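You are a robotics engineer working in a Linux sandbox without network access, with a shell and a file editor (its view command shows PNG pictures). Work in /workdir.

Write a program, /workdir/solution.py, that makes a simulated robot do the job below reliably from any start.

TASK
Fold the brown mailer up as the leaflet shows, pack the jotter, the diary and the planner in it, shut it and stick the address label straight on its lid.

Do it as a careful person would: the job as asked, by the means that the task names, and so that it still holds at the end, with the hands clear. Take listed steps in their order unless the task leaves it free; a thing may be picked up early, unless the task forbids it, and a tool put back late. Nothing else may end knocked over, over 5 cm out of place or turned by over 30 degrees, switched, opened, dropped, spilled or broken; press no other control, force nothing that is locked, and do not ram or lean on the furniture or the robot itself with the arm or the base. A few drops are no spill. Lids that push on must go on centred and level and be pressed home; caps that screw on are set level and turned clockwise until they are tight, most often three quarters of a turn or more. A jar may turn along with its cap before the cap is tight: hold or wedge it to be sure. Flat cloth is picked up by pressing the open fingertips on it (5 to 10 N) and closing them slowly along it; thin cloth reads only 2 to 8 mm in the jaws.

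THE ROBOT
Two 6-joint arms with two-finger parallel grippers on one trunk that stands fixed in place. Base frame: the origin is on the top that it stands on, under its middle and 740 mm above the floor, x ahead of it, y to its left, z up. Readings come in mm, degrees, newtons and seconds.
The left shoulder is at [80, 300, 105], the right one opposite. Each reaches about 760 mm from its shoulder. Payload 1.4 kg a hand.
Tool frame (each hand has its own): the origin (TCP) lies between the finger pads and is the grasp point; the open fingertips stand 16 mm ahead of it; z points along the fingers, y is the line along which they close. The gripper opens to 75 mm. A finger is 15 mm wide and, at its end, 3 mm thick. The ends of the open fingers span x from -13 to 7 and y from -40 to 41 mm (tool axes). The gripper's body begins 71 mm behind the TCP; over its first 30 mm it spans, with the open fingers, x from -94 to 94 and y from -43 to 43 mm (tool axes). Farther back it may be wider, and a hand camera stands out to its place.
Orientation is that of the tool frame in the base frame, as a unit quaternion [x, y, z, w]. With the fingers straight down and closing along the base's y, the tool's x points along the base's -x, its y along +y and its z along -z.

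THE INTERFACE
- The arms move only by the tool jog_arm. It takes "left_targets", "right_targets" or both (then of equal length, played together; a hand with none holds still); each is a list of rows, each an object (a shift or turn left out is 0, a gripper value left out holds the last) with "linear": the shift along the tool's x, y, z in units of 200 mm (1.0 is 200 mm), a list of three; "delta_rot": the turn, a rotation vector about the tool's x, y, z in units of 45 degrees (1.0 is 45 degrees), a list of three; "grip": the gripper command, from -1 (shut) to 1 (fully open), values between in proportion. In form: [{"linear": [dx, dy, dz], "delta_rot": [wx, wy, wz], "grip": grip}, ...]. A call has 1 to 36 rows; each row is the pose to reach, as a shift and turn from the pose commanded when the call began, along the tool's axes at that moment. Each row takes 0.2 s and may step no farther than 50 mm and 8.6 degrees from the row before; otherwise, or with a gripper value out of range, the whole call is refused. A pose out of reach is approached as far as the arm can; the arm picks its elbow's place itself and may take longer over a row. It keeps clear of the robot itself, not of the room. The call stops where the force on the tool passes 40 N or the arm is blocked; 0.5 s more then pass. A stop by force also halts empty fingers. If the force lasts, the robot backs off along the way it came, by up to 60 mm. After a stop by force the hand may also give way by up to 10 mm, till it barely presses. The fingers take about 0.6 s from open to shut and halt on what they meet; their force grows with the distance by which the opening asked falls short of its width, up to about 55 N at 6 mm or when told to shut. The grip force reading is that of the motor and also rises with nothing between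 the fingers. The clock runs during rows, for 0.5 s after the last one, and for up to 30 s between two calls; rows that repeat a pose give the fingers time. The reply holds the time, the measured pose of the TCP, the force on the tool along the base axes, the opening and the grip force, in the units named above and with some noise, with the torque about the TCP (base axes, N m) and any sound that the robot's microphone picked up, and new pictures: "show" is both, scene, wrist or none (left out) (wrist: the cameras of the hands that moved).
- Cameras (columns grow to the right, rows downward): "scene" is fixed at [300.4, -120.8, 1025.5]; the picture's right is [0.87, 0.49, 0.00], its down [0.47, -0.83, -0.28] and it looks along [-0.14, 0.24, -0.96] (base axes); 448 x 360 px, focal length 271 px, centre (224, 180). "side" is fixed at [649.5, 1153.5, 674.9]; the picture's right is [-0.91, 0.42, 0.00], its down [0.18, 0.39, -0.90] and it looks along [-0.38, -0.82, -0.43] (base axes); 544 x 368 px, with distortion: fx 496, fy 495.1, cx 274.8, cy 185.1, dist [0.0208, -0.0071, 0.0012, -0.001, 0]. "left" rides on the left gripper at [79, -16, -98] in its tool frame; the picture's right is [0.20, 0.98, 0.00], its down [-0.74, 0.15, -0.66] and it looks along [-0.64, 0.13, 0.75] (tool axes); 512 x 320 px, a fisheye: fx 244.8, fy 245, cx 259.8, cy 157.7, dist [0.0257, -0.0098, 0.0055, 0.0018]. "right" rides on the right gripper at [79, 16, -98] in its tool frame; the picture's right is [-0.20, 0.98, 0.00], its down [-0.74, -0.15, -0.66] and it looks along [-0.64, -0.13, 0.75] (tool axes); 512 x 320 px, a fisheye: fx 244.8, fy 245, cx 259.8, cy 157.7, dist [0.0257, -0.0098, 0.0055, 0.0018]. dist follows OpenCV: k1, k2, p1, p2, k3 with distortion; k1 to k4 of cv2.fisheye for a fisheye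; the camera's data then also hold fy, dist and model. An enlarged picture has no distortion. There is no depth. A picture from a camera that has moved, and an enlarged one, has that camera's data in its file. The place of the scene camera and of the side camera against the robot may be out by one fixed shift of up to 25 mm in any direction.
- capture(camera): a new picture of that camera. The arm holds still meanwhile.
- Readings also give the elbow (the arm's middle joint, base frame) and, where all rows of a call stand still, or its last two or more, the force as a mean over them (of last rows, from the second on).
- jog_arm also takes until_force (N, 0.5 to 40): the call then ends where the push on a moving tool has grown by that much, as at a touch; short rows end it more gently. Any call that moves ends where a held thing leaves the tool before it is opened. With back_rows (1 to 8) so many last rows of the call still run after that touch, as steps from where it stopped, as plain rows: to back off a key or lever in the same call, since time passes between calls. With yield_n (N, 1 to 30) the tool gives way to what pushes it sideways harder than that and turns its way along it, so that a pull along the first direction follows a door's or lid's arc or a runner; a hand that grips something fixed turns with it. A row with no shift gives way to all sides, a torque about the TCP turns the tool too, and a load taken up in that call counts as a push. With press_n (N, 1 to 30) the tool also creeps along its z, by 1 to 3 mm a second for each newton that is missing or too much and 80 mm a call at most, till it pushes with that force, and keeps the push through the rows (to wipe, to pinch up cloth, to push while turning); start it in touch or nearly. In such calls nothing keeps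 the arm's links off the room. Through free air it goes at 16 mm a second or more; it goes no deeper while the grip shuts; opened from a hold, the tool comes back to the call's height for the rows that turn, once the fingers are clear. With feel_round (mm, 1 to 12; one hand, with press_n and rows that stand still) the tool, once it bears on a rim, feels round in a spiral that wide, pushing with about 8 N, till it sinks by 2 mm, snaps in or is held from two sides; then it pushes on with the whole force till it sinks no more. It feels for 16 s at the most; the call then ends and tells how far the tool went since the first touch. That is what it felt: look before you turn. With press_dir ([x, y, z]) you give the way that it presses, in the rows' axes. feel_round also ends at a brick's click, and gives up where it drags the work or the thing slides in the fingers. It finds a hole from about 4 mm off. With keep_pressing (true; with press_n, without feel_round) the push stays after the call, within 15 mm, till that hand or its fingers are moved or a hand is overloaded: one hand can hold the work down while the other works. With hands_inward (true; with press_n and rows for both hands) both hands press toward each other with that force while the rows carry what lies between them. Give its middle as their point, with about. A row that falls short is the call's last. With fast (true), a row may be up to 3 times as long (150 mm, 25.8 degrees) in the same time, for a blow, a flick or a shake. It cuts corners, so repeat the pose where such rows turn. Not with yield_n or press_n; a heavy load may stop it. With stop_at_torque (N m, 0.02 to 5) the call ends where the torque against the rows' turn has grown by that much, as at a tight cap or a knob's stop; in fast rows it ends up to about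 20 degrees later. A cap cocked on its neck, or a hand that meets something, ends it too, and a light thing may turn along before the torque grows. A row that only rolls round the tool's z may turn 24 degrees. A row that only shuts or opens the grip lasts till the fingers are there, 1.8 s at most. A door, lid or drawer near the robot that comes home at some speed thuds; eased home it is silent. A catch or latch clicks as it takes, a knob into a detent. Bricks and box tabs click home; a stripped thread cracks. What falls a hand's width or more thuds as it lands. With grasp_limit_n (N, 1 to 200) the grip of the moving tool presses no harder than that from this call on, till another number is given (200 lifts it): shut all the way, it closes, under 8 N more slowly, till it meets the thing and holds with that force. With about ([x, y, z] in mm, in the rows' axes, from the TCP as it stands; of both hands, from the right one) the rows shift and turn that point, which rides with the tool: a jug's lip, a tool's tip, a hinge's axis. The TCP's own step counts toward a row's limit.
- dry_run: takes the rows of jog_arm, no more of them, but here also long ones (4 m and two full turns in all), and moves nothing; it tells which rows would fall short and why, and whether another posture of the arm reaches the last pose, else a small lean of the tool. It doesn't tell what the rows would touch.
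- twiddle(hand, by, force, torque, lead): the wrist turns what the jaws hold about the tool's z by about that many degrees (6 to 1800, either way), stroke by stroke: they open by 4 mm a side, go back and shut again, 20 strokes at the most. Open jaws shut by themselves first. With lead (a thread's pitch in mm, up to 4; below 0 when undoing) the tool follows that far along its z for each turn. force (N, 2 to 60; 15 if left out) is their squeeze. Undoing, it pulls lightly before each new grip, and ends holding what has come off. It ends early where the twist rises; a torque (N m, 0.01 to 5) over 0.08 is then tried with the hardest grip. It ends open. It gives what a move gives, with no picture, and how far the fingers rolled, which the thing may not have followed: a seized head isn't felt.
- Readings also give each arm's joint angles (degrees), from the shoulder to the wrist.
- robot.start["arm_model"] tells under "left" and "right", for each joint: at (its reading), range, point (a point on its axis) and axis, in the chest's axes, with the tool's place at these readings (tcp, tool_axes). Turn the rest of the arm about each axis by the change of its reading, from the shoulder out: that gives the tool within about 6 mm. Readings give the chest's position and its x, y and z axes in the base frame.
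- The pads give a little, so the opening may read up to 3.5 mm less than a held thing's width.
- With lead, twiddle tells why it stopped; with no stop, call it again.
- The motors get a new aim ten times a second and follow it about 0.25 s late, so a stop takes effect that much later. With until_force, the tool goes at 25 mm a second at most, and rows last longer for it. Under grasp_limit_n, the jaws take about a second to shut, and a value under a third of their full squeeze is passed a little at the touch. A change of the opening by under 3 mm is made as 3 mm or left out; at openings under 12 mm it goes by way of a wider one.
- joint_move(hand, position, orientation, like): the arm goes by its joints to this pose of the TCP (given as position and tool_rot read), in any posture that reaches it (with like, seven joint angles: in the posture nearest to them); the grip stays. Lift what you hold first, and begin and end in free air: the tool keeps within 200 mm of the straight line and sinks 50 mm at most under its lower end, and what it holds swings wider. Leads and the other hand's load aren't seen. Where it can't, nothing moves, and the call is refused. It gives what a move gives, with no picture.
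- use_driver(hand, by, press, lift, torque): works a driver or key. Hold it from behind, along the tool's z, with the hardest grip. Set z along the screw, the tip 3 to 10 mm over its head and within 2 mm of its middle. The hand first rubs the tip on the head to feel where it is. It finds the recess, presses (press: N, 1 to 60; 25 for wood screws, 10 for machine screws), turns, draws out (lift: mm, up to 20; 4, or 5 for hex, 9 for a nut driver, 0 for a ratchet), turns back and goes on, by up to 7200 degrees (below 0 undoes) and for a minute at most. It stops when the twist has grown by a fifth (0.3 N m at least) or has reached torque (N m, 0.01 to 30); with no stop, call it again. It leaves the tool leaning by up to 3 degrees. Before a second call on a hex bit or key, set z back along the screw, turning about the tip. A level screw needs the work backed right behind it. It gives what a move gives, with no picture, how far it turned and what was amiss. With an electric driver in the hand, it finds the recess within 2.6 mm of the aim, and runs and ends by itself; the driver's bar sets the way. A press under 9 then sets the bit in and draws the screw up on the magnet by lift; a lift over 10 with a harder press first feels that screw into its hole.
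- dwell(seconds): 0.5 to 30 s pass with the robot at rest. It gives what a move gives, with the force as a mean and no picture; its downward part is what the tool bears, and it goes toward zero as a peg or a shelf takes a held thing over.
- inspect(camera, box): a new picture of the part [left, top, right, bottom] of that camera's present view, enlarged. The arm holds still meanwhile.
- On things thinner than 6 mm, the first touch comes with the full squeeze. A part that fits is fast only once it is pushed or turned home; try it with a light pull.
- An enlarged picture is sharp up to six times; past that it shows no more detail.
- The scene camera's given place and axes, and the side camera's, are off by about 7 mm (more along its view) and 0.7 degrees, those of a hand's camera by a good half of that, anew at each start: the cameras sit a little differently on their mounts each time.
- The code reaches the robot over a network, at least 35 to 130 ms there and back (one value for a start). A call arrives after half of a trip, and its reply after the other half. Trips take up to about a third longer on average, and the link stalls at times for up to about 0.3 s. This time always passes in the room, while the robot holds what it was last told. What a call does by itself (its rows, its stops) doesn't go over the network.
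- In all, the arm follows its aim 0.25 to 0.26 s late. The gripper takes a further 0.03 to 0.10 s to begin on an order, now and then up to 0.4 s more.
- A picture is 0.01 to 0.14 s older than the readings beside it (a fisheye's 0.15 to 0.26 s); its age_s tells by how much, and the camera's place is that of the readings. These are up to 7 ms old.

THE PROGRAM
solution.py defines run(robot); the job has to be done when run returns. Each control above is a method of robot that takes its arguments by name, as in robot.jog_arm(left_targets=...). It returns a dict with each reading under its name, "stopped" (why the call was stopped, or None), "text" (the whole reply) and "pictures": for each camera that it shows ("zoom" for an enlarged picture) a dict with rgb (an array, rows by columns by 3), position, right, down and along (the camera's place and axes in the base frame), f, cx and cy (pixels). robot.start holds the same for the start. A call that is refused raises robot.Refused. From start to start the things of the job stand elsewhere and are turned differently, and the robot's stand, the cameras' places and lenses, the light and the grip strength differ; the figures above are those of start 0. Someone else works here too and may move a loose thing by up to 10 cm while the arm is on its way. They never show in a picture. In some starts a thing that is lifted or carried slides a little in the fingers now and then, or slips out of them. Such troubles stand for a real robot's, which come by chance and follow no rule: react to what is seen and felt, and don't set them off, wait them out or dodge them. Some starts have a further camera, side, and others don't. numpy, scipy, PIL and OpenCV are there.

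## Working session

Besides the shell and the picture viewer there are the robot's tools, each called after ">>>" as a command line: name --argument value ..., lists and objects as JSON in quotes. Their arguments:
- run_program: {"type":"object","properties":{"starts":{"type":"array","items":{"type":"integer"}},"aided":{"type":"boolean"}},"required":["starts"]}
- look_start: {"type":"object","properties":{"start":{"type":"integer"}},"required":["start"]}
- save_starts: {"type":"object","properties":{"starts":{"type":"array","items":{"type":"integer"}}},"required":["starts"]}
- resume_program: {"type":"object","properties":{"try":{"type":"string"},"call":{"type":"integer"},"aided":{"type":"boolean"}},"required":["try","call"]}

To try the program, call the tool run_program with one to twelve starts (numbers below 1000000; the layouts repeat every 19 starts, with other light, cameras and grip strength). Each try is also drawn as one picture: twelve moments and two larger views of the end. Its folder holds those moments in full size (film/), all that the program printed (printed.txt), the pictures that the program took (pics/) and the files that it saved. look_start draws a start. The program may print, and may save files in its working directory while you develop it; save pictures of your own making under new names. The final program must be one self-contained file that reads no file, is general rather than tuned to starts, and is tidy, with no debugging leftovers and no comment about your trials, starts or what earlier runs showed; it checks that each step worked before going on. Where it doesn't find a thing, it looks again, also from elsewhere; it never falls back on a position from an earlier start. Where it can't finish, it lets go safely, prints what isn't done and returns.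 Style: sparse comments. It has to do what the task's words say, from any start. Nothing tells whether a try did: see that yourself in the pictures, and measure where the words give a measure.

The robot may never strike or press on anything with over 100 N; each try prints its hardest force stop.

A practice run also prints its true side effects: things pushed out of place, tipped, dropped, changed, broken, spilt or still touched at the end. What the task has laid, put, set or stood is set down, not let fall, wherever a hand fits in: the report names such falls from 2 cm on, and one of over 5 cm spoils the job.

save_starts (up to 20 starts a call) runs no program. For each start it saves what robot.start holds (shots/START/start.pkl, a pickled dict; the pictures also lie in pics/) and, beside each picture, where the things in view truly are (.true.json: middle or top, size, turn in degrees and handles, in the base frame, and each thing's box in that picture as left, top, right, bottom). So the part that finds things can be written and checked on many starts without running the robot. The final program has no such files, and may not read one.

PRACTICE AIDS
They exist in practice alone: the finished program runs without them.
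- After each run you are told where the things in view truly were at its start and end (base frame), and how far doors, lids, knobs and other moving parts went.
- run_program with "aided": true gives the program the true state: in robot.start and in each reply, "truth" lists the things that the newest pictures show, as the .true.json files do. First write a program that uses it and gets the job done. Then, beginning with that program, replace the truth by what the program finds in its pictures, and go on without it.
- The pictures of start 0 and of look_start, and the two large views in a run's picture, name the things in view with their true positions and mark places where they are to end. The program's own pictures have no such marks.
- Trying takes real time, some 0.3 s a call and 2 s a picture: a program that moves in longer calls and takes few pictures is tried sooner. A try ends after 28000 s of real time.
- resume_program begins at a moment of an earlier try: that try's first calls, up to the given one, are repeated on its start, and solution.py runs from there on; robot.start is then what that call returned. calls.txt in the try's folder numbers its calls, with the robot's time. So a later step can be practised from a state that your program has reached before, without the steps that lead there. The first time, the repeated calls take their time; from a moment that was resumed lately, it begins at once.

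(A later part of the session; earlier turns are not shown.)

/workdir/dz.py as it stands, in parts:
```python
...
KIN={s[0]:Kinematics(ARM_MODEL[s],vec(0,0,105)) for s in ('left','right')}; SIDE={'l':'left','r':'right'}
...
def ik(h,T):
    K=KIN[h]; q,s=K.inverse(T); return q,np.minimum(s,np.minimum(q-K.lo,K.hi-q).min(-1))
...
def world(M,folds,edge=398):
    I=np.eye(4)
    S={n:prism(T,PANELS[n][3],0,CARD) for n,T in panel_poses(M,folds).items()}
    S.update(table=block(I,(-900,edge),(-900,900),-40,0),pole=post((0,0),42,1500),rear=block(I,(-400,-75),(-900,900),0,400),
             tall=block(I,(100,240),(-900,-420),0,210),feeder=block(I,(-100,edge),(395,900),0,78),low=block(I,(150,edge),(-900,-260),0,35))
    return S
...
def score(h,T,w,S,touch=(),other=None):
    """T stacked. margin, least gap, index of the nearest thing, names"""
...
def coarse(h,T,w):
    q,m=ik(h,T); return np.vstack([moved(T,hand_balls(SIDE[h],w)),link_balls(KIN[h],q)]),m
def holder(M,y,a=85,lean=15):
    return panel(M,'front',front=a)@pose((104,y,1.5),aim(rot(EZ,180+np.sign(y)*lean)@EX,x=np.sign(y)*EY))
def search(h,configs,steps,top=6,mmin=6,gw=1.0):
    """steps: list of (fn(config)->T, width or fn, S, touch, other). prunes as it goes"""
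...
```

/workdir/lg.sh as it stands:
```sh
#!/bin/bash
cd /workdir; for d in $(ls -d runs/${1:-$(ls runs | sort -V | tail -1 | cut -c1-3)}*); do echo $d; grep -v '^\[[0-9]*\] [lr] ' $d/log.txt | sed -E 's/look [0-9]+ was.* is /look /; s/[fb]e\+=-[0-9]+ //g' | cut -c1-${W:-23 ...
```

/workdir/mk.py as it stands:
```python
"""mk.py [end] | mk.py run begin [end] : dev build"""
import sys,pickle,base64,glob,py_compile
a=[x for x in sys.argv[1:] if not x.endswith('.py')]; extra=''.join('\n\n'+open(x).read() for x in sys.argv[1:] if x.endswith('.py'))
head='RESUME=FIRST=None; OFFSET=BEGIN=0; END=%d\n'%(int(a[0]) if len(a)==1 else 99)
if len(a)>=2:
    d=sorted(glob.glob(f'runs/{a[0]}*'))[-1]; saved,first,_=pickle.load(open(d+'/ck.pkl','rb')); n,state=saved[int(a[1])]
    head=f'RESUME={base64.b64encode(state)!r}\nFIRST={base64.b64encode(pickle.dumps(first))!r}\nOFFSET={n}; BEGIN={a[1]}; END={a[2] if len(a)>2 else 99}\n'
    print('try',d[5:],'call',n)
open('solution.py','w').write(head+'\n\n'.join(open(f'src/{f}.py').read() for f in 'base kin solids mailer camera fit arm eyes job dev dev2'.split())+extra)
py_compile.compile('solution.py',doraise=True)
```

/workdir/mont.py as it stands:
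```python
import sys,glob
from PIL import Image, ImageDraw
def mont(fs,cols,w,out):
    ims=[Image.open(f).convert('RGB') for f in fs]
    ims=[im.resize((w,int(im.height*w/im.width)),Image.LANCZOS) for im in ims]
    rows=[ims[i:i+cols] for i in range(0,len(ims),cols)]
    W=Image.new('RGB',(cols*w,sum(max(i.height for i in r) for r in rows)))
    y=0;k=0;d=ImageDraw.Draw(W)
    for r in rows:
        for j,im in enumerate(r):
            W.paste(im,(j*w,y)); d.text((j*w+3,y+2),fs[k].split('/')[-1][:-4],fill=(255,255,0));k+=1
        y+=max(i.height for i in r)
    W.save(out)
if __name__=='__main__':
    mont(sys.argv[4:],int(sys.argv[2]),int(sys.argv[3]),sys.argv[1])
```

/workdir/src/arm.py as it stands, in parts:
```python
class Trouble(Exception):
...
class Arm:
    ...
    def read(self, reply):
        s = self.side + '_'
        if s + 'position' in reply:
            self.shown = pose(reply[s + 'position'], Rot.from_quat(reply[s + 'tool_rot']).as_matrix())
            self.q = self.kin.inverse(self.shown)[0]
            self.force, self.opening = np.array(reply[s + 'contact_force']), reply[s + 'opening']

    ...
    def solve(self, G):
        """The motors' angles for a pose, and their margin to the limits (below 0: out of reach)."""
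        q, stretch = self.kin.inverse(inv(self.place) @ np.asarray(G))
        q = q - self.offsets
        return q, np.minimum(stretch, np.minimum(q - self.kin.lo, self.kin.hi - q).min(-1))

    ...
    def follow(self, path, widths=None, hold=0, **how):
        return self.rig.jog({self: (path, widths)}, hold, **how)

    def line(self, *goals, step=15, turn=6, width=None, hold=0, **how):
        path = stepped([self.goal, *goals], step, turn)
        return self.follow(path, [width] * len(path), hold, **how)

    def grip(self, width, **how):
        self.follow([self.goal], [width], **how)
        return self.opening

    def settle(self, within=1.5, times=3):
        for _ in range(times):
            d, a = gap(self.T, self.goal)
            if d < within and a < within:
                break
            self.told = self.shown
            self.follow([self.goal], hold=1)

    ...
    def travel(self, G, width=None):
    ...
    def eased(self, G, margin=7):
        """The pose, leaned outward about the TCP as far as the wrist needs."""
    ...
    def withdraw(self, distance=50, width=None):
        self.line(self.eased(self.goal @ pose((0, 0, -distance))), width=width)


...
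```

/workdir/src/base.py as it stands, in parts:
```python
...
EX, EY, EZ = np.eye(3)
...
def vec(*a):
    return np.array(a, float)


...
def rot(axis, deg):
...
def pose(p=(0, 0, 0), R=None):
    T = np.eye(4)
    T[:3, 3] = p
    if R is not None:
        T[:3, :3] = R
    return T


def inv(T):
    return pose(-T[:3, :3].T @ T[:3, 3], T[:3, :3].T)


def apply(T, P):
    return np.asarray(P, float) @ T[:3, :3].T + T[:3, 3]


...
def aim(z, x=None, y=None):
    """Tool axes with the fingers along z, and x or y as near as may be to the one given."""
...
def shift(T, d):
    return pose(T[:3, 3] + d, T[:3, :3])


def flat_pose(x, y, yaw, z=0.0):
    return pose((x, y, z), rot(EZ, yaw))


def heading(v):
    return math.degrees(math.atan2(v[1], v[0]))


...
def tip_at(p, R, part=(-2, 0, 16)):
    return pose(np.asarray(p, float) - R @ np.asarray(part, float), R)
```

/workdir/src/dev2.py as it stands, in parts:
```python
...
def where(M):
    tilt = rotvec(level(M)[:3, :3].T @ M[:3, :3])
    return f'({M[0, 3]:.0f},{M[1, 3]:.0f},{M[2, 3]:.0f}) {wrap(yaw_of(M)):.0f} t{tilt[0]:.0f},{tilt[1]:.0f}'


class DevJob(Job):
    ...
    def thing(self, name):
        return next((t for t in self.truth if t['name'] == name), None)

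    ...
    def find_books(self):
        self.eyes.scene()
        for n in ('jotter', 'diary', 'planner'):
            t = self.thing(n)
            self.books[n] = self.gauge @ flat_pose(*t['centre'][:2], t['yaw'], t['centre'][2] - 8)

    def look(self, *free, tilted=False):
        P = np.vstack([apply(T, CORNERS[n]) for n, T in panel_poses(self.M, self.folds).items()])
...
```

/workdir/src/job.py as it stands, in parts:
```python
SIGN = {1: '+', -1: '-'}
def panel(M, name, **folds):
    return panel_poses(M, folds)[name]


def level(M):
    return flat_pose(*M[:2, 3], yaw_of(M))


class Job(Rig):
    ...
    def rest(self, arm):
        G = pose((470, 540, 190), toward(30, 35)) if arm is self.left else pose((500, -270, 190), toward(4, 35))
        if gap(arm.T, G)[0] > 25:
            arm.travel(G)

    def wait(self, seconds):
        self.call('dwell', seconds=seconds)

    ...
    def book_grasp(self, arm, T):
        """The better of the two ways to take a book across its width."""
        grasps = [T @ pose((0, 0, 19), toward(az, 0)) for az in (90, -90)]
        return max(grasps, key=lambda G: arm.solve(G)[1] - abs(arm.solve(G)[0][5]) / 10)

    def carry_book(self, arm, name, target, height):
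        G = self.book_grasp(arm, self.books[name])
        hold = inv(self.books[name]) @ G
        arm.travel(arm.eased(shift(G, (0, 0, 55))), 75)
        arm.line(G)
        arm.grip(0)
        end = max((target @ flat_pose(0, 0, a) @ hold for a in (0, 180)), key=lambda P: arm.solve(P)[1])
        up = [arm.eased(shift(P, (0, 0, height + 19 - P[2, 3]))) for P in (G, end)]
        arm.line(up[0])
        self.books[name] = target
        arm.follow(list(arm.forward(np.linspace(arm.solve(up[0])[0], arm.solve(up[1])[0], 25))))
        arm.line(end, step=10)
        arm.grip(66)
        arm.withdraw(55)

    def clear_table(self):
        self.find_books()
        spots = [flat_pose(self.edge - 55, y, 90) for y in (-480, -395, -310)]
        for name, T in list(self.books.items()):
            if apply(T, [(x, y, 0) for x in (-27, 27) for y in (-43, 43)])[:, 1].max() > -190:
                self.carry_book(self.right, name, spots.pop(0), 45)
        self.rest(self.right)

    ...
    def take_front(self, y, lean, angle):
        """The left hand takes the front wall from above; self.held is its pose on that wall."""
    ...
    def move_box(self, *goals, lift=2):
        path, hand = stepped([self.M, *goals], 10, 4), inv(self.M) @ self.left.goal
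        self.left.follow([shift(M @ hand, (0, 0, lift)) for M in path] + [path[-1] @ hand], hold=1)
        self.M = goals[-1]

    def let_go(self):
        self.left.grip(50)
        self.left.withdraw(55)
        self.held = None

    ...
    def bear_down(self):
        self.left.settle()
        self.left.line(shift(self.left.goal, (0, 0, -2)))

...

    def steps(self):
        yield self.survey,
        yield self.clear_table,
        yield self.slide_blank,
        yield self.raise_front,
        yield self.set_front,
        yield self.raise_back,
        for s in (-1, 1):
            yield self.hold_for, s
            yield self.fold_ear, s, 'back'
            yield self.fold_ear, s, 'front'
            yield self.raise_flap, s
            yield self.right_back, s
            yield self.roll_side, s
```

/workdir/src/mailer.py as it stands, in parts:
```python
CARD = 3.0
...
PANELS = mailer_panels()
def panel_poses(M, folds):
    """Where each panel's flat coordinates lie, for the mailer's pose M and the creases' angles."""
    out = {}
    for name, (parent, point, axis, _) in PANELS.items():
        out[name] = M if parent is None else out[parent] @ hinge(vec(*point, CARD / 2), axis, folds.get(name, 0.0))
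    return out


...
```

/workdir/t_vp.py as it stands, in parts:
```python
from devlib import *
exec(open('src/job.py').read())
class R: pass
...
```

```bash
cd /workdir && ./lg.sh | sed 's/fe-=90 //; s/be-=90 //; s/o-=90 //; s/i-=10. t-=.. //'
```

```text
runs/045_start1
[209] #### stage 12 hold_for[1]
[210] # look (265,154,0) -29 t0,-0 f=90 b=83 l=-3
[221] #### stage 13 fold_ear[1, 'back']
[222] # look (275,162,1) 168 t0,-0 f=86 b=83 l=-3
[227] # look (276,164,0) 169 t0,-0 f=86 b=83 be+=160 l=-4
[231] # look (277,164,0) 169 t0,-1 f=86 b=84 l=-4
[231] #### stage 14 fold_ear[1, 'front']
[232] # look (277,164,0) 169 t0,-1 f=86 b=84 l=-4
[237] # look (276,164,0) 169 t-0,-0 fe+=157 f=86 b=83 be+=96
[241] # look (276,164,0) 169 t-0,-0 fe+=95 f=86 b=83 be-=90
[241] #### stage 15 raise_flap[1]
[243] # look (276,163,24) -178 t14,-1 fe+=95 f=85 b=83 be-=90
[249] # look (277,162,1) -177 t0,0 o+=46 f=84 b=84 be-=90
[249] #### stage 16 right_back[1]
[251] # look (272,147,0) 169 t0,-0 o+=46 f=85 b=84 l=-4
[254] # look (271,147,4) 169 t0,4 o+=46 f=89 b=91 be+=96 w+=6
[256] # look (271,147,0) 169 t-0,0 o+=46 f=85 b=91 l=-2
[258] # look (271,147,0) 169 t-0,-0 o+=46 f=85 b=91 l=-3
[262] #### stage 17 roll_side[1]
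[263] # look (270,148,0) 169 t-0,-0 o+=45 f=90 b=91 l=-3
[267] # look (271,149,0) 169 t-0,-0 i+=8 fe+=94 t+=11 o+=90 f=90 b=90 l=-3
[269] ! 721.1 [243, 59, 42] e [7, 0, 4] 2 F [-2, -1, 2] o 9.6 {'stopped': 'stopped in row 35 (right hand): the held thing left the tool; the commanded pose is now th', 'heard': 'click, click'}
[270] # look (271,151,0) 170 t0,-0 i+=98 fe+=90 t+=82 o+=90 f=90 b=91 be+=90
[276] # look (271,151,0) 170 t0,-0 i+=98 fe+=90 t+=82 o+=90 f=90 b=91 be+=90
```

```bash
cd /workdir; ls v | head -50; ls runs/00[2-6]*/pics | head -40
```

```text
a.png
b.png
m0.png
m1.png
rect.npy
runs/002_start0/pics:
000_left.json
000_left.png
000_right.json
000_right.png
000_scene.json
000_scene.png
000_side.json
000_side.png
001_zoom.json
001_zoom.png
002_zoom.json
002_zoom.png
003_zoom.json
003_zoom.png
004_zoom.json
004_zoom.png
005_zoom.json
005_zoom.png
006_zoom.json
006_zoom.png
007_zoom.json
007_zoom.png
008_zoom.json
008_zoom.png

runs/003_start1/pics:
000_left.json
000_left.png
000_right.json
000_right.png
000_scene.json
000_scene.png
000_side.json
000_side.png
002_zoom.json
002_zoom.png
003_left.json
003_left.png
004_zoom.json
```

View /workdir/runs/045_start1/film.png

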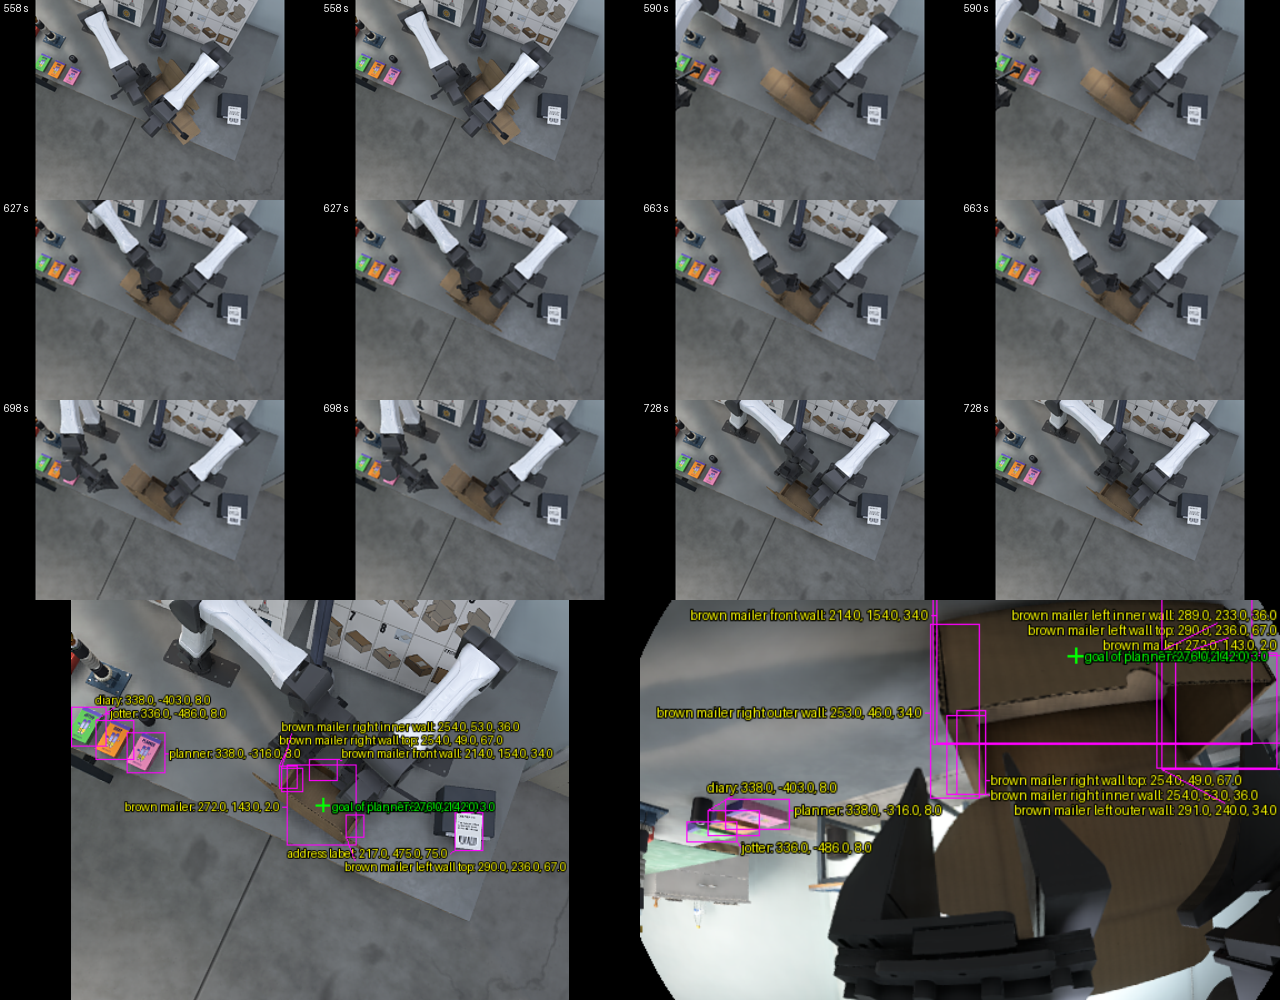

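```bash
cd /workdir && python3 mont.py v/a.png 4 330 runs/002_start0/pics/00[1-8]_zoom.png; python3 -c "
from PIL import Image; print(Image.open('v/a.png').size)"
```

```text
(1320, 490)
```

View /workdir/v/a.png

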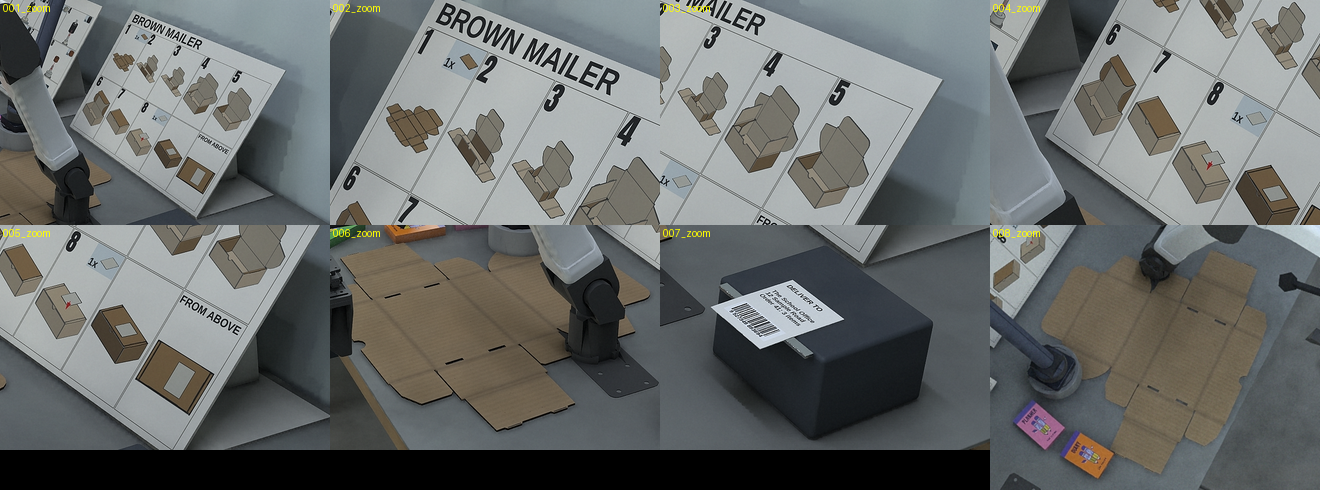

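```bash
cd /workdir
cat >> src/mailer.py <<'E'


def crease_frame(M, folds, name):
    """On the crease: x leads from the parent out into the unfolded panel, y is the way it folds, z runs along."""
    parent, point, axis, _ = PANELS[name]
    return panel_poses(M, folds)[parent] @ pose((*point, CARD / 2), np.column_stack([np.cross(EZ, axis), EZ, axis]))
E
cat >> dz.py <<'E'
TRAY={'front':88,'back':88,**{n+t:90 for n in ('front ear','back ear','outer','top','inner') for t in '+-'}}
def pinch_pose(K,a,r,z,tilt,flip):
    return K@pose(R=rot(EZ,a))@pose((r,0,z),rot(EY,tilt)@aim(-EX,y=flip*EY))
def squeeze_pose(K,a,r,z,tilt,flip,most=58):
    A=rot(EZ,a)@vec(r,-1.5,0); span=A-vec(-np.interp(a,(45,90,135,180),(22,25,34,r)),-1.5,0)
    w=min(np.linalg.norm(span),70); lean=min(most,90-heading(span))
    R=rot(EZ,-lean)@rot(EY,tilt)@aim(-EX,y=flip*EY)
    return K@tip_at(A+z*EZ,R,(-2,flip*w/2,16)),w
E
cat > /tmp/a.py <<'E'
from dz import *
for M in (flat_pose(275,150,170),flat_pose(275,150,150),flat_pose(275,120,185)):
    other,mh=coarse('l',holder(M,-70,88),3); print(where(M),round(mh))
    K=crease_frame(M,TRAY,'tuck')   # z along +y_M
    for top in (120,145):
      steps=[(lambda c:pinch_pose(K,0,c[0],c[1],c[2],c[3])@pose((0,0,-45)),40,world(M,TRAY),(),other)]
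      for a in (top,100,50,0):
        steps.append((lambda c,a=a:pinch_pose(K,a,*c),3,world(M,{**TRAY,'tuck':a}),('tuck',),other))
      print(' pinch',top,search('r',itertools.product((36,),(72,),range(-90,-19,10),(1,-1)),steps,top=3))
    steps=[]
    for a in (70,90,120,150,176):
        steps.append((lambda c,a=a:squeeze_pose(K,a,36,*c)[0],squeeze_pose(K,a,36,0,0,1)[1],world(M,{**TRAY,'tuck':a}),('tuck','lid'),other))
    print(' squeeze',search('r',itertools.product((0,30,60),range(-80,1,10),(1,-1),(45,58)),steps,top=4))
    K=crease_frame(M,TRAY,'wing+'); steps=[]   # z along +x_flat; station = flat x
    for a in (0,30,60,90,120,150,176):
        steps.append((lambda c,a=a:squeeze_pose(K,a,45,*c)[0],squeeze_pose(K,a,45,0,0,1)[1],world(M,{**TRAY,'tuck':103,'wing+':a}),('wing+','lid'),other))
    print(' wing',search('r',itertools.product((-190,),range(-30,61,10),(1,-1),(30,40,50,58)),steps,top=4))
E
python3 - < /tmp/a.py
```

```text
(275,150,0) 170 t0,0 31
 pinch 120 []
 pinch 145 []
 squeeze [(7, (30, -50, 1, 45), 28, 7, 'wing+@4'), (7, (30, -50, 1, 58), 28, 7, 'wing+@4'), (2, (0, -50, 1, 45), 20, 2, 'wing+@4'), (2, (0, -50, 1, 58), 20, 2, 'wing+@4')]
 wing [(-5, (-190, 10, 1, 30), 8, -5, 'tuck@6'), (-6, (-190, 50, 1, 30), 18, -6, 'tuck@4'), (-6, (-190, 50, 1, 40), 7, -6, 'tuck@4'), (-6, (-190, 40, 1, 30), 25, -6, 'tuck@6')]
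(275,150,0) 150 t0,0 14
 pinch 120 []
 pinch 145 []
 squeeze [(18, (30, -30, 1, 45), 22, 18, 'wing+@4'), (18, (30, -30, 1, 58), 22, 18, 'wing+@4'), (15, (0, -40, 1, 45), 35, 15, 'wing+@4'), (15, (0, -40, 1, 58), 35, 15, 'wing+@4')]
 wing [(0, (-190, 0, 1, 30), 19, 0, 'tuck@6'), (0, (-190, 0, 1, 40), 13, 0, 'tuck@6'), (-5, (-190, 10, 1, 30), 27, -5, 'tuck@6'), (-5, (-190, 10, 1, 40), 17, -5, 'tuck@6')]
(275,120,0) -175 t0,0 36
 pinch 120 []
 pinch 145 []
 squeeze [(1, (30, -60, 1, 45), 19, 1, 'wing+@4'), (1, (30, -60, 1, 58), 18, 1, 'wing+@4'), (0, (60, -60, 1, 45), 18, 0, 'wing+@4'), (0, (60, -60, 1, 58), 17, 0, 'wing+@4')]
 wing []
```

```bash
cd /workdir && cat > /tmp/a.py <<'E'
from dz import *
print(KIN['r'].lo,KIN['r'].hi)
for M in (flat_pose(275,150,170),flat_pose(275,150,140)):
  other,mh=coarse('l',holder(M,-70,88),3); print(where(M),round(mh))
  K=crease_frame(M,TRAY,'tuck')
  for tilt in (-90,-70,-50):
   for flip in (1,-1):
    out=[]
    for a in (0,50,100,140):
        T=pinch_pose(K,a,36,72,tilt,flip); m,g,n=score('r',T[None],3,world(M,{**TRAY,'tuck':a}),('tuck',),other)
        out.append(f"{m[0]:.0f}/{g[0]:.0f}{n[0]} {ik('r',T)[0][3:].round()}")
    print(tilt,flip,*out)
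  K=crease_frame(M,TRAY,'wing+')
  for tilt in (-15,0,20):
    out=[]
    for a in (0,90,130,176):
        T,w=squeeze_pose(K,a,45,-190,tilt,-1,45); m,g,n=score('r',T[None],w,world(M,{**TRAY,'tuck':103,'wing+':a}),('wing+','lid'),other)
        out.append(f"{m[0]:.0f}/{g[0]:.0f}{n[0]} {ik('r',T)[0][3:].round()}")
    print('wing',tilt,*out)
E
python3 - < /tmp/a.py
```

```text
[-148.  -88.    2.  -88.    2. -118.] [173. 118. 175.  88. 178. 118.]
(275,150,0) 170 t0,0 31
-90 1 44/21wing+ [-39.  50.   2.] 33/27wing+ [-45.  60. -48.] 20/20wing+ [-65.  64. -98.] -20/-13wing+ [ -80.   59. -138.]
-90 -1 -60/-10wing+ [ -63.   51. -178.] -14/-13wing+ [-62.  50. 132.] 28/-13wing+ [-60.  50.  82.] 29/-13wing+ [-59.  50.  42.]
-70 1 53/26wing+ [  6.  55. -13.] 43/25lid [-18.  85. -51.] 16/24lid [-72.  96. -98.] -23/-5inner+ [-111.   82. -134.]
-70 -1 -48/3wing+ [-12.  52. 166.] -8/-1wing+ [-32.  72. 126.] 20/-2wing+ [-68.  78.  83.] -7/-11wing+ [-95.  70.  49.]
-50 1 41/23wing+ [ 43.  64. -22.] 59/22lid [  5. 108. -47.] 12/20lid [ -76.  125. -100.] -39/-26table [-127.  103. -138.]
-50 -1 -36/21lid [ 29.  60. 154.] -10/19lid [ -6.  96. 128.] 13/9wing+ [-75. 110.  82.] -36/-16outer+ [-124.   93.   48.]
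wing -15 -98/-8table [186.  18. -64.] -47/-50table [-135.   23. -135.] -45/-22table [-118.   47. -163.] -53/-15table [-113.   66. -171.]
wing 0 -60/37table [148.  10.  -6.] -56/23back ear+ [ -84.   13. -174.] -60/13outer+ [ -85.   42. -178.] -60/1top+ [ -85.   63. -178.]
wing 20 -4/57back ear+ [92. 22. 59.] -7/31tuck [ 13.  22. 125.] -42/22tuck [-28.  44. 160.] -54/18tuck [-37.  64. 172.]
(275,150,0) 140 t0,0 1
-90 1 32/21wing+ [-36. 103.   2.] 32/27wing+ [-45. 116. -48.] 20/20wing+ [-65. 120. -98.] -20/-13wing+ [ -82.  115. -138.]
-90 -1 -60/-10wing+ [ -65.  104. -178.] -14/-13wing+ [-64. 102. 132.] 21/-13wing+ [-61. 102.  82.] 21/-13wing+ [-60. 102.  42.]
-70 1 52/26wing+ [  2. 100.   6.] 44/25lid [-12. 134. -37.] 17/2pole [ -71.  145. -101.] -31/-5inner+ [-113.  131. -149.]
-70 -1 -55/3wing+ [ -17.  102. -173.] -22/-1wing+ [-28. 126. 140.] 18/-2wing+ [-70. 134.  80.] -13/-11wing+ [-101.  124.   34.]
-50 1 53/23wing+ [35. 96.  8.] 34/22lid [ 30. 144. -15.] 1/-8pole [ -86.  166. -117.] -51/-43table [-136.  139. -169.]
-50 -1 -53/21lid [  22.   98. -171.] -44/19lid [ 16. 142. 162.] -0/9wing+ [-88. 162.  68.] -53/-16outer+ [-141.  137.   14.]
wing -15 -55/-39table [-143.   33. -151.] -52/-20table [-129.   63. -170.] -61/-15table [-125.   95. -179.] -57/-15table [-120.  114.  175.]
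wing 0 -57/30low [-100.   25. -175.] -60/23back ear+ [ -98.   59. -178.] -60/13outer+ [ -96.   94. -178.] -60/1top+ [ -91.  116. -178.]
wing 20 -26/57back ear+ [-16.  29. 144.] -52/31tuck [-40.  59. 170.] -59/22tuck [ -42.   93. -177.] -51/18tuck [ -39.  113. -169.]
```

```bash
cd /workdir && cat >> dz.py <<'E'
def holder2(M,y,sg,a=88,lean=0):
    return panel(M,'front',front=a)@pose((104,y,1.5),aim(rot(EZ,180+sg*lean)@EX,x=sg*EY))
E
cat > /tmp/a.py <<'E'
from dz import *
def rr(a): return np.interp(a,(60,170),(47,32))
for s,Ms in ((1,[(275,150,150),(275,150,135),(275,110,140),(275,110,125)]),(-1,[(275,150,10),(275,150,-10),(275,110,0),(275,110,-20)])):
 for M in Ms:
  M=flat_pose(*M); H=holder2(M,0,1,lean=5)
  other,mh=coarse('l',H,3); m,g,n=score('l',H[None],3,world(M,{**TRAY,'tuck':100}),('front',)); print(where(M),'holder',round(mh),round(g[0]),n[0])
  K=crease_frame(M,TRAY,'wing'+SIGN[s]); steps=[]; n='wing'+SIGN[s]
  for a in (0,30,60,90,120,150,176):
        steps.append((lambda c,a=a:squeeze_pose(K,a,rr(a),-s*c[0],s*c[1],s,c[2])[0],squeeze_pose(K,a,rr(a),0,0,1)[1],world(M,{**TRAY,'tuck':103,n:a}),(n,'lid'),other))
  print('   wing',search('r',itertools.product((184,),range(0,41,10),(40,50,58)),steps,top=3))
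  if s<0:
    K=crease_frame(M,TRAY,'tuck'); steps=[(lambda c:pinch_pose(K,0,36,s*72,-s*c[0],s)@pose((0,0,-45)),40,world(M,TRAY),(),other)]
    for a,l in ((137,-25),(100,-10),(50,0),(0,0)):
        f={**TRAY,'tuck':a,'lid':l}
        steps.append((lambda c,a=a,f=f:pinch_pose(crease_frame(M,f,'tuck'),a,36,s*72,-s*c[0],s),3,world(M,f),('tuck',),other))
    print('   pinch',search('r',itertools.product(range(50,91,10)),steps,top=2)); steps=[]
    for a in (70,90,120,150,176):
        steps.append((lambda c,a=a:squeeze_pose(K,a,36,s*c[0],-s*c[1],c[2],50)[0],squeeze_pose(K,a,36,0,0,1)[1],world(M,{**TRAY,'tuck':a}),('tuck','lid'),other))
    print('   squeeze',search('r',itertools.product((0,30,60),range(-20,81,10),(1,-1)),steps,top=3))
E
python3 - < /tmp/a.py
```

```text
(275,150,0) 150 t0,0 holder 30 28 base
   wing [(13, (184, 0, 40), 13, 17, 'tuck@5'), (7, (184, 10, 40), 17, 7, 'tuck@6'), (7, (184, 10, 50), 9, 7, 'tuck@6')]
(275,150,0) 135 t0,0 holder 32 28 base
   wing [(14, (184, 0, 50), 14, 17, 'tuck@5'), (13, (184, 0, 40), 13, 17, 'tuck@5'), (12, (184, 0, 58), 12, 17, 'tuck@5')]
(275,110,0) 140 t0,0 holder 32 28 base
   wing [(12, (184, 0, 40), 12, 17, 'tuck@5'), (7, (184, 0, 50), 7, 17, 'tuck@5'), (7, (184, 10, 40), 20, 7, 'tuck@6')]
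(275,110,0) 125 t0,0 holder 34 28 base
   wing [(7, (184, 0, 58), 7, 17, 'tuck@5'), (7, (184, 10, 50), 14, 7, 'tuck@6'), (7, (184, 10, 58), 15, 7, 'tuck@6')]
(275,150,0) 10 t0,0 holder 30 28 base
   wing [(10, (184, 0, 58), 10, 17, 'tuck@5'), (7, (184, 10, 40), 11, 7, 'tuck@6'), (7, (184, 10, 50), 14, 7, 'tuck@6')]
   pinch []
   squeeze [(12, (30, 30, -1), 30, 12, 'other@4'), (11, (30, 40, -1), 44, 11, 'wing-@4'), (9, (30, 20, -1), 15, 9, 'other@4')]
(275,150,0) -10 t0,0 holder 28 28 base
   wing [(-7, (184, 40, 40), 52, -7, 'pole@0')]
   pinch []
   squeeze [(2, (30, 50, -1), 55, 2, 'pole@0'), (1, (30, 60, -1), 49, 1, 'wing-@4'), (0, (60, 50, -1), 54, 0, 'wing-@4')]
(275,110,0) 0 t0,0 holder 28 28 base
   wing [(7, (184, 0, 58), 7, 17, 'tuck@5'), (7, (184, 10, 40), 10, 7, 'tuck@6'), (7, (184, 10, 50), 14, 7, 'tuck@6')]
   pinch []
   squeeze [(11, (30, 40, -1), 49, 11, 'wing-@4'), (7, (30, 50, -1), 46, 7, 'wing-@4'), (4, (60, 30, -1), 35, 4, 'wing-@4')]
(275,110,0) -20 t0,0 holder 26 28 base
   wing []
   pinch []
   squeeze [(0, (60, 70, -1), 33, 0, 'wing-@4'), (-1, (30, 70, -1), 38, -1, 'wing-@4'), (-3, (30, 60, -1), 48, -3, 'pole@0')]
```

```bash
cd /workdir && cat > /tmp/a.py <<'E'
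from dz import *
s=1
for M in [(275,150,160),(275,150,150),(275,150,138)]:
    M=flat_pose(*M); H=holder2(M,0,1,lean=5)
    other,mh=coarse('l',H,3); print(where(M),round(mh))
    K=crease_frame(M,TRAY,'tuck'); steps=[(lambda c:pinch_pose(K,0,36,s*72,-s*c[0],s)@pose((0,0,-45)),40,world(M,TRAY),(),other)]
    for a,l in ((135,-28),(100,-14),(50,0),(0,0)):
        f={**TRAY,'tuck':a,'lid':l}
        steps.append((lambda c,a=a,f=f:pinch_pose(crease_frame(M,f,'tuck'),a,36,s*72,-s*c[0],s),3,world(M,f),('tuck',),other))
    print('   pinch',search('r',itertools.product(range(50,91,10)),steps,top=3)); steps=[]
    for a in (70,90,120,150,176):
        steps.append((lambda c,a=a:squeeze_pose(K,a,36,s*c[0],-s*c[1],c[2],50)[0],squeeze_pose(K,a,36,0,0,1)[1],world(M,{**TRAY,'tuck':a}),('tuck','lid'),other))
    print('   squeeze',search('r',itertools.product((0,30,60),range(-20,81,10),(1,-1)),steps,top=3))
E
python3 - < /tmp/a.py
```

```text
(275,150,0) 160 t0,0 16
   pinch []
   squeeze [(15, (0, 40, 1), 16, 15, 'wing+@4'), (11, (30, 40, 1), 25, 11, 'wing+@4'), (7, (30, 50, 1), 34, 7, 'wing+@4')]
(275,150,0) 150 t0,0 30
   pinch []
   squeeze [(18, (30, 30, 1), 22, 18, 'wing+@4'), (15, (0, 40, 1), 35, 15, 'wing+@4'), (11, (30, 40, 1), 38, 11, 'wing+@4')]
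(275,150,0) 138 t0,0 32
   pinch []
   squeeze [(21, (0, 30, 1), 21, 28, 'lid@4'), (18, (30, 30, 1), 33, 18, 'wing+@4'), (15, (0, 40, 1), 43, 15, 'wing+@4')]
```

```bash
cd /workdir && cat > /tmp/a.py <<'E'
from dz import *
s=1
for M in [(275,150,150),(275,150,138)]:
    M=flat_pose(*M); H=holder2(M,0,1,lean=5)
    other,mh=coarse('l',H,3); print(where(M),round(mh))
    for tilt in (70,80,90):
      out=[]
      for a,l in ((0,0),(100,-14),(125,-22),(135,-28),(135,-40)):
        f={**TRAY,'tuck':a,'lid':l}; T=pinch_pose(crease_frame(M,f,'tuck'),a,38,s*74,-s*tilt,s)
        m,g,n=score('r',T[None],3,world(M,f),('tuck',),other); out.append(f"{m[0]:.0f}/{g[0]:.0f}{n[0]}")
      print(tilt,*out)
E
python3 - < /tmp/a.py
```

```text
(275,150,0) 150 t0,0 30
70 54/25wing+ 31/-20other 9/-21other 3/-16other 13/2other
80 43/26wing+ 26/-7other 13/-5other 7/1other 13/1wing+
90 34/23wing+ 23/8other 17/2wing+ 13/-7wing+ 14/-7wing+
(275,150,0) 138 t0,0 32
70 52/25wing+ 33/-20other 9/-21other 2/-16other 14/2other
80 42/26wing+ 31/-7other 13/-5other 8/1other 14/1wing+
90 32/23wing+ 25/8other 17/2wing+ 13/-7wing+ 14/-7wing+
```

```bash
cd /workdir && python3 - <<'E'
s=open('src/job.py').read()
a=s.index('    def carry_book'); b=s.index('    def clear_table')
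s=s[:a]+'''    def carry_book(self, arm, name, target, height, via=()):
        G = self.book_grasp(arm, self.books[name])
        hold = inv(self.books[name]) @ G
        arm.travel(arm.eased(shift(G, (0, 0, 55))), 75)
        arm.line(G)
        arm.grip(0)
        end = max((target @ flat_pose(0, 0, a) @ hold for a in (0, 180)), key=lambda P: arm.solve(P)[1])
        above = [shift(G, (0, 0, height + 19 - G[2, 3])), shift(end, (0, 0, height + 19 - end[2, 3]))]
        turn = (arm.solve(above[1])[0] - arm.solve(above[0])[0]) @ (arm.kin.sign[0], 0, 0, 0, 0, arm.kin.sign[2])
        spots = [above[0][:2, 3], *via, above[1][:2, 3]]
        path = [arm.eased(pose((*p, height + 19), rot(EZ, turn * i / (len(spots) - 1)) @ G[:3, :3])) for i, p in enumerate(spots)]
        del self.books[name]
        arm.line(*path, hold=1)
        arm.settle()
        arm.line(end, step=10)
        self.books[name] = target
        arm.grip(61)
        arm.line(path[-1])

'''+s[b:]
s=s.replace('''    def steps(self):''','''    def pack(self, name, layer):
        self.rest(self.left)
        self.rest(self.right)
        self.look('back', 'lid')
        self.find_books()
        M = level(self.M)
        self.carry_book(self.right, name, M @ flat_pose(1, 0, 0, CARD + 16 * layer + 1), 95, [(225, -150), apply(M, (25, 70, 0))[:2]])

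    def fold_tuck(self):
        arm = self.right
        self.rest(arm)
        self.look('front', 'back', 'lid')
        self.take_front(-70, 15, 88)
        self.move_box(flat_pose(275, 150, 152))
        self.bear_down()
        self.look('back', 'lid')

        def at(a, lid):
            K = crease_frame(self.M, {**self.folds, 'lid': lid}, 'tuck')
            return K @ pose(R=rot(EZ, a)) @ pose((38, 0, 73), rot(EY, -85) @ aim(-EX, y=EY))

        lid = self.folds['lid']
        arm.travel(at(0, lid) @ pose((0, 0, -45)), 50)
        arm.line(at(0, lid), step=10)
        if arm.grip(0) < 1:
            raise Trouble('the tuck is not between the fingers')
        arm.follow([at(a, np.interp(a, (60, 130), (lid, -24))) for a in range(5, 131, 5)])
        self.look('tuck')
        self.wait(5)
        arm.follow([at(a, np.interp(a, (80, 130), (6, -24))) for a in range(125, 79, -5)])
        arm.grip(30)
        arm.withdraw(50)
        self.folds.update(tuck=76, lid=0)

    def squeeze(self, name, start, radius, station, tilt, flip, most):
        """One finger brings the panel round, the other backs the lid, until the two lie flat on each other."""
        arm = self.right
        self.look('back', 'lid', name)
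        K = crease_frame(self.M, self.folds, name)

        def at(a):
            r = np.interp(a, (60, 170), radius)
            tip = rot(EZ, a) @ vec(r, -1.5, 0)
            span = tip + vec(np.interp(a, (45, 90, 135, 180), (22, 25, 32, r)), 1.5, 0)
            width, lean = min(float(np.linalg.norm(span)), 68), min(most, 90 - heading(span))
            R = rot(EZ, -lean) @ rot(EY, tilt) @ aim(-EX, y=flip * EY)
            return K @ tip_at(tip + station * EZ, R, (-2, flip * width / 2, 16)), width

        def sweep(angles, **how):
            arm.follow(*map(list, zip(*map(at, angles))), **how)

        G, width = at(start)
        arm.travel(G @ pose((0, 0, -45)), width)
        arm.line(G, step=10)
        sweep(range(start, 66, 5), hold=1) if start < 30 else None
        self.look(name)
        sweep(range(max(start, 65), 176, 5), hold=2)
        arm.grip(0)
        self.look(name)
        self.wait(25)
        sweep(range(170, 69, -10), hold=1)
        arm.withdraw(60)
        self.folds[name] = 104
        self.look('back', 'lid', name)

    def set_tuck(self):
        self.squeeze('tuck', 55, (38, 36), 30, -32, 1, 50)

    def fold_wing(self, s):
        if s < 0:
            self.rest(self.right)
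            self.let_go()
            self.look('front', 'back', 'lid')
            self.take_front(1, 5, 88)
            self.move_box(flat_pose(290, 140, 80), flat_pose(275, 150, 10))
            self.bear_down()
        self.squeeze('wing' + SIGN[s], -25, (47, 32), -s * 184, s * 3, s, 42 if s > 0 else 50)

    def steps(self):''')
s+='''        for layer, name in enumerate(('jotter', 'diary', 'planner')):
            yield self.pack, name, layer
        yield self.fold_tuck,
        yield self.set_tuck,
        yield self.fold_wing, 1
        yield self.fold_wing, -1
'''
open('src/job.py','w').write(s)
s=open('src/dev2.py').read()
s=s.replace('''            t = self.thing(n)
''','''            t = self.thing(n)
            if t is None:
                continue
''')
open('src/dev2.py','w').write(s)
E
tail -22 src/job.py | head -14; python3 mk.py 045 18
```

```text
        self.squeeze('wing' + SIGN[s], -25, (47, 32), -s * 184, s * 3, s, 42 if s > 0 else 50)

    def steps(self):
        yield self.survey,
        yield self.clear_table,
        yield self.slide_blank,
        yield self.raise_front,
        yield self.set_front,
        yield self.raise_back,
        for s in (-1, 1):
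            yield self.hold_for, s
            yield self.fold_ear, s, 'back'
            yield self.fold_ear, s, 'front'
            yield self.raise_flap, s
try 045_start1 call 276
```

>>> resume_program --try "045_start1" --call 276 --aided true

```text
start 1: the program ran to its end; ended at 951 s after 84 calls; force stops 0; side effects: order front is still touched; order diary was dropped, not set down; diary was let fall 5 cm into its place; picture: runs/046_start1/film.png
truly, at the start (base frame, mm): brown mailer middle [240.0, 153.0, 2.0], turned 84.0 degrees; jotter middle [303.0, -129.0, 8.0], turned 105.0 degrees; brown mailer inside top [236.0, 154.0, 3.0], turned 84.0 degrees; diary middle [193.0, -196.0, 8.0], turned 93.0 degrees; planner middle [83.0, -112.0, 8.0], turned 106.0 degrees; address label middle [217.0, 475.0, 75.0], turned 107.0 degrees; brown mailer right front ear middle [341.0, 265.0, 2.0], turned to -0.0 degrees (shut 90.0, open 0.0); spare roller middle [258.0, -350.0, 17.0], turned 90.0 degrees; brown mailer right wall top middle [256.0, 319.0, 2.0], turned to 0.0 degrees (shut 90.0, open 0.0); brown mailer right outer wall middle [253.0, 284.0, 2.0], turned to -0.0 degrees (shut 90.0, open 0.0); brown mailer right inner wall middle [259.0, 354.0, 2.0], turned to 0.0 degrees (shut 90.0, open 0.0); brown mailer front wall middle [331.0, 144.0, 2.0], turned to 0.0 degrees (shut 90.0, open 0.0); brown mailer right back ear middle [162.0, 283.0, 2.0], turned to 0.0 degrees (shut 90.0, open 0.0); nylon spacer middle [198.0, -500.0, 122.0], turned 90.0 degrees; rubber roller middle [198.0, -500.0, 145.0], turned 90.0 degrees; worn roller middle [198.0, -500.0, 99.0], turned 90.0 degrees
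truly, at the end (base frame, mm): brown mailer middle [279.0, 144.0, 2.0], turned -117.0 degrees; jotter middle [268.0, 115.0, 11.0], turned 148.0 degrees; brown mailer inside top [283.0, 142.0, 3.0], turned -117.0 degrees; diary middle [274.0, 141.0, 26.0], turned 155.0 degrees; planner middle [262.0, 128.0, 42.0], turned 153.0 degrees; address label middle [217.0, 475.0, 75.0], turned 107.0 degrees; brown mailer left front ear middle [292.0, 244.0, 34.0], turned to 89.5 degrees (shut 90.0, open 0.0); brown mailer left inner wall middle [321.0, 225.0, 36.0], turned to 101.2 degrees (shut 90.0, open 0.0); brown mailer left wall top middle [322.0, 228.0, 67.0], turned to 78.0 degrees (shut 90.0, open 0.0); brown mailer left outer wall middle [324.0, 231.0, 34.0], turned to 89.7 degrees (shut 90.0, open 0.0); brown mailer front wall middle [226.0, 171.0, 34.0], turned to 87.6 degrees (shut 90.0, open 0.0); brown mailer left back ear middle [352.0, 214.0, 33.0], turned to 89.5 degrees (shut 90.0, open 0.0); brown mailer tuck flap middle [313.0, 127.0, 175.0], turned to 104.5 degrees (shut 90.0, open 0.0); brown mailer right lid wing middle [285.0, 16.0, 124.0], turned to 0.6 degrees (shut 90.0, open 0.0); brown mailer lid middle [335.0, 115.0, 124.0], turned to -3.1 degrees (shut 90.0, open 0.0); brown mailer back wall middle [332.0, 117.0, 34.0], turned to 89.8 degrees (shut 90.0, open 0.0)
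truly, parts that move: brown mailer right front ear turns from 90 (shut) to 0 (open) degrees: -0 at the start, -11 to 157.8 on the way, 89.5 at the end; brown mailer right wall top turns from 90 (shut) to 0 (open) degrees: 0 at the start, 0 to 82.2 on the way, 82.2 at the end; brown mailer right outer wall turns from 90 (shut) to 0 (open) degrees: -0 at the start, -0 to 90.5 on the way, 89.6 at the end; brown mailer right inner wall turns from 90 (shut) to 0 (open) degrees: 0 at the start, 0 to 98.5 on the way, 97.3 at the end; brown mailer front wall turns from 90 (shut) to 0 (open) degrees: 0 at the start, 0 to 90 on the way, 87.6 at the end; brown mailer right back ear turns from 90 (shut) to 0 (open) degrees: 0 at the start, -9 to 159.7 on the way, 89.5 at the end; brown mailer left wall top turns from 90 (shut) to 0 (open) degrees: 79.2 at the start, 78 to 79.2 on the way, 78 at the end; brown mailer left front ear turns from 90 (shut) to 0 (open) degrees: 89.5 at the start, 89.5 to 89.5 on the way, 89.5 at the end
EXC
```

```bash
cd /workdir && cat > lg.sh <<'E'
#!/bin/bash
cd /workdir; for d in $(ls -d runs/${1:-$(ls runs | sort -V | tail -1 | cut -c1-3)}*); do echo $d; grep -v '^\[[0-9]*\] [lr] ' $d/log.txt | sed -E 's/look [0-9]+ was.* is /look /; s/[fb]e\+=-[0-9]+ //g; s/(fe|be|o)[+-]=(89|90) ?//g; s/i[+-]=(9[5-9]|10[0-3]) ?//g; s/t[+-]=(7[6-9]|8[0-4]) ?//g' | cut -c1-${W:-230}; done
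E
./lg.sh
```

```text
runs/046_start1
[276] #### stage 18 pack['jotter', 0]
[281] # look (271,151,0) 169 t0,0 b=91 l=-3
[294] #### stage 19 pack['diary', 1]
[296] # look (273,190,0) 175 t-0,-0 f=90 b=88 l=-5
[307] ! 803.3 [270, 185, 100] e [-2, -5, 61] 19 F [1, 1, 0] o 53.0 {'right hand out of re': "row 2 (row 2: the arm can't take that pose from this posture; short by 11.0 mm and 3.0 deg"}
[309] #### stage 20 pack['planner', 2]
[312] # look (273,190,0) 175 t-0,-0 f=90 b=88 l=-5
[323] ! 836.6 [266, 173, 55] e [-6, -17, 0] 11 F [-2, -1, 15] o 53.0 {'right hand out of re': 'row 6 (row 6: joint 4 at its end (1 is at the shoulder); short by 13.0 mm and 2.0 degrees)'}
[325] #### stage 21 fold_tuck
[328] # look (273,190,0) 175 t-0,-0 f=90 b=88 l=-5
[336] # look (274,152,0) 153 t-0,0 f=89 b=88 l=-5
[342] # look (277,152,0) 154 t0,-0 f=88 b=84 l=-11 tk=122
[346] #### stage 22 set_tuck
[347] # look (279,152,0) 154 t-0,0 f=88 b=88 l=-2 tk=80
[352] # look (278,152,0) 154 t0,-0 f=88 b=88 l=-2 tk=80
[353] ! 914.3 [317, 92, 163] e [-3, 5, 5] 2 F [-1, -1, 1] o 6.5 {'stopped': 'stopped in row 24 (right hand): the held thing left the tool; the commanded pose is now th'}
[355] # look (278,152,0) 154 t0,-0 f=88 b=90 tk=172
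[359] # look (278,152,0) 154 t0,0 f=88 b=90 l=-3 tk=104
[359] #### stage 23 fold_wing[1]
[360] # look (278,152,0) 154 t0,0 f=88 b=90 l=-3 tk=104
[360] # on.py", line 1221, in fold_wing
    self.squeeze('wing' + SIGN[s], -25, (47, 32), -s * 184, s * 3, s, 42 if s > 0 else 50)
    ~~~~~~~~~~~~^^^^^^^^^^^^^^^^^^^^^^^^^^^^^^^^^^^^^^^^^^^^^^^^^^^^^^^^^^^^^^^^^^^^^^^^^^
  File "solution.py", line 1197, in squeeze
    arm.travel(G @ pose((0, 0, -45)), width)
    ~~~~~~~~~~^^^^^^^^^^^^^^^^^^^^^^^^^^^^^^
  File "solution.py", line 637, in travel
    raise Trouble(f'out of reach for the {self.side} arm')
<run_path>.Trouble: out of reach for the right arm
```

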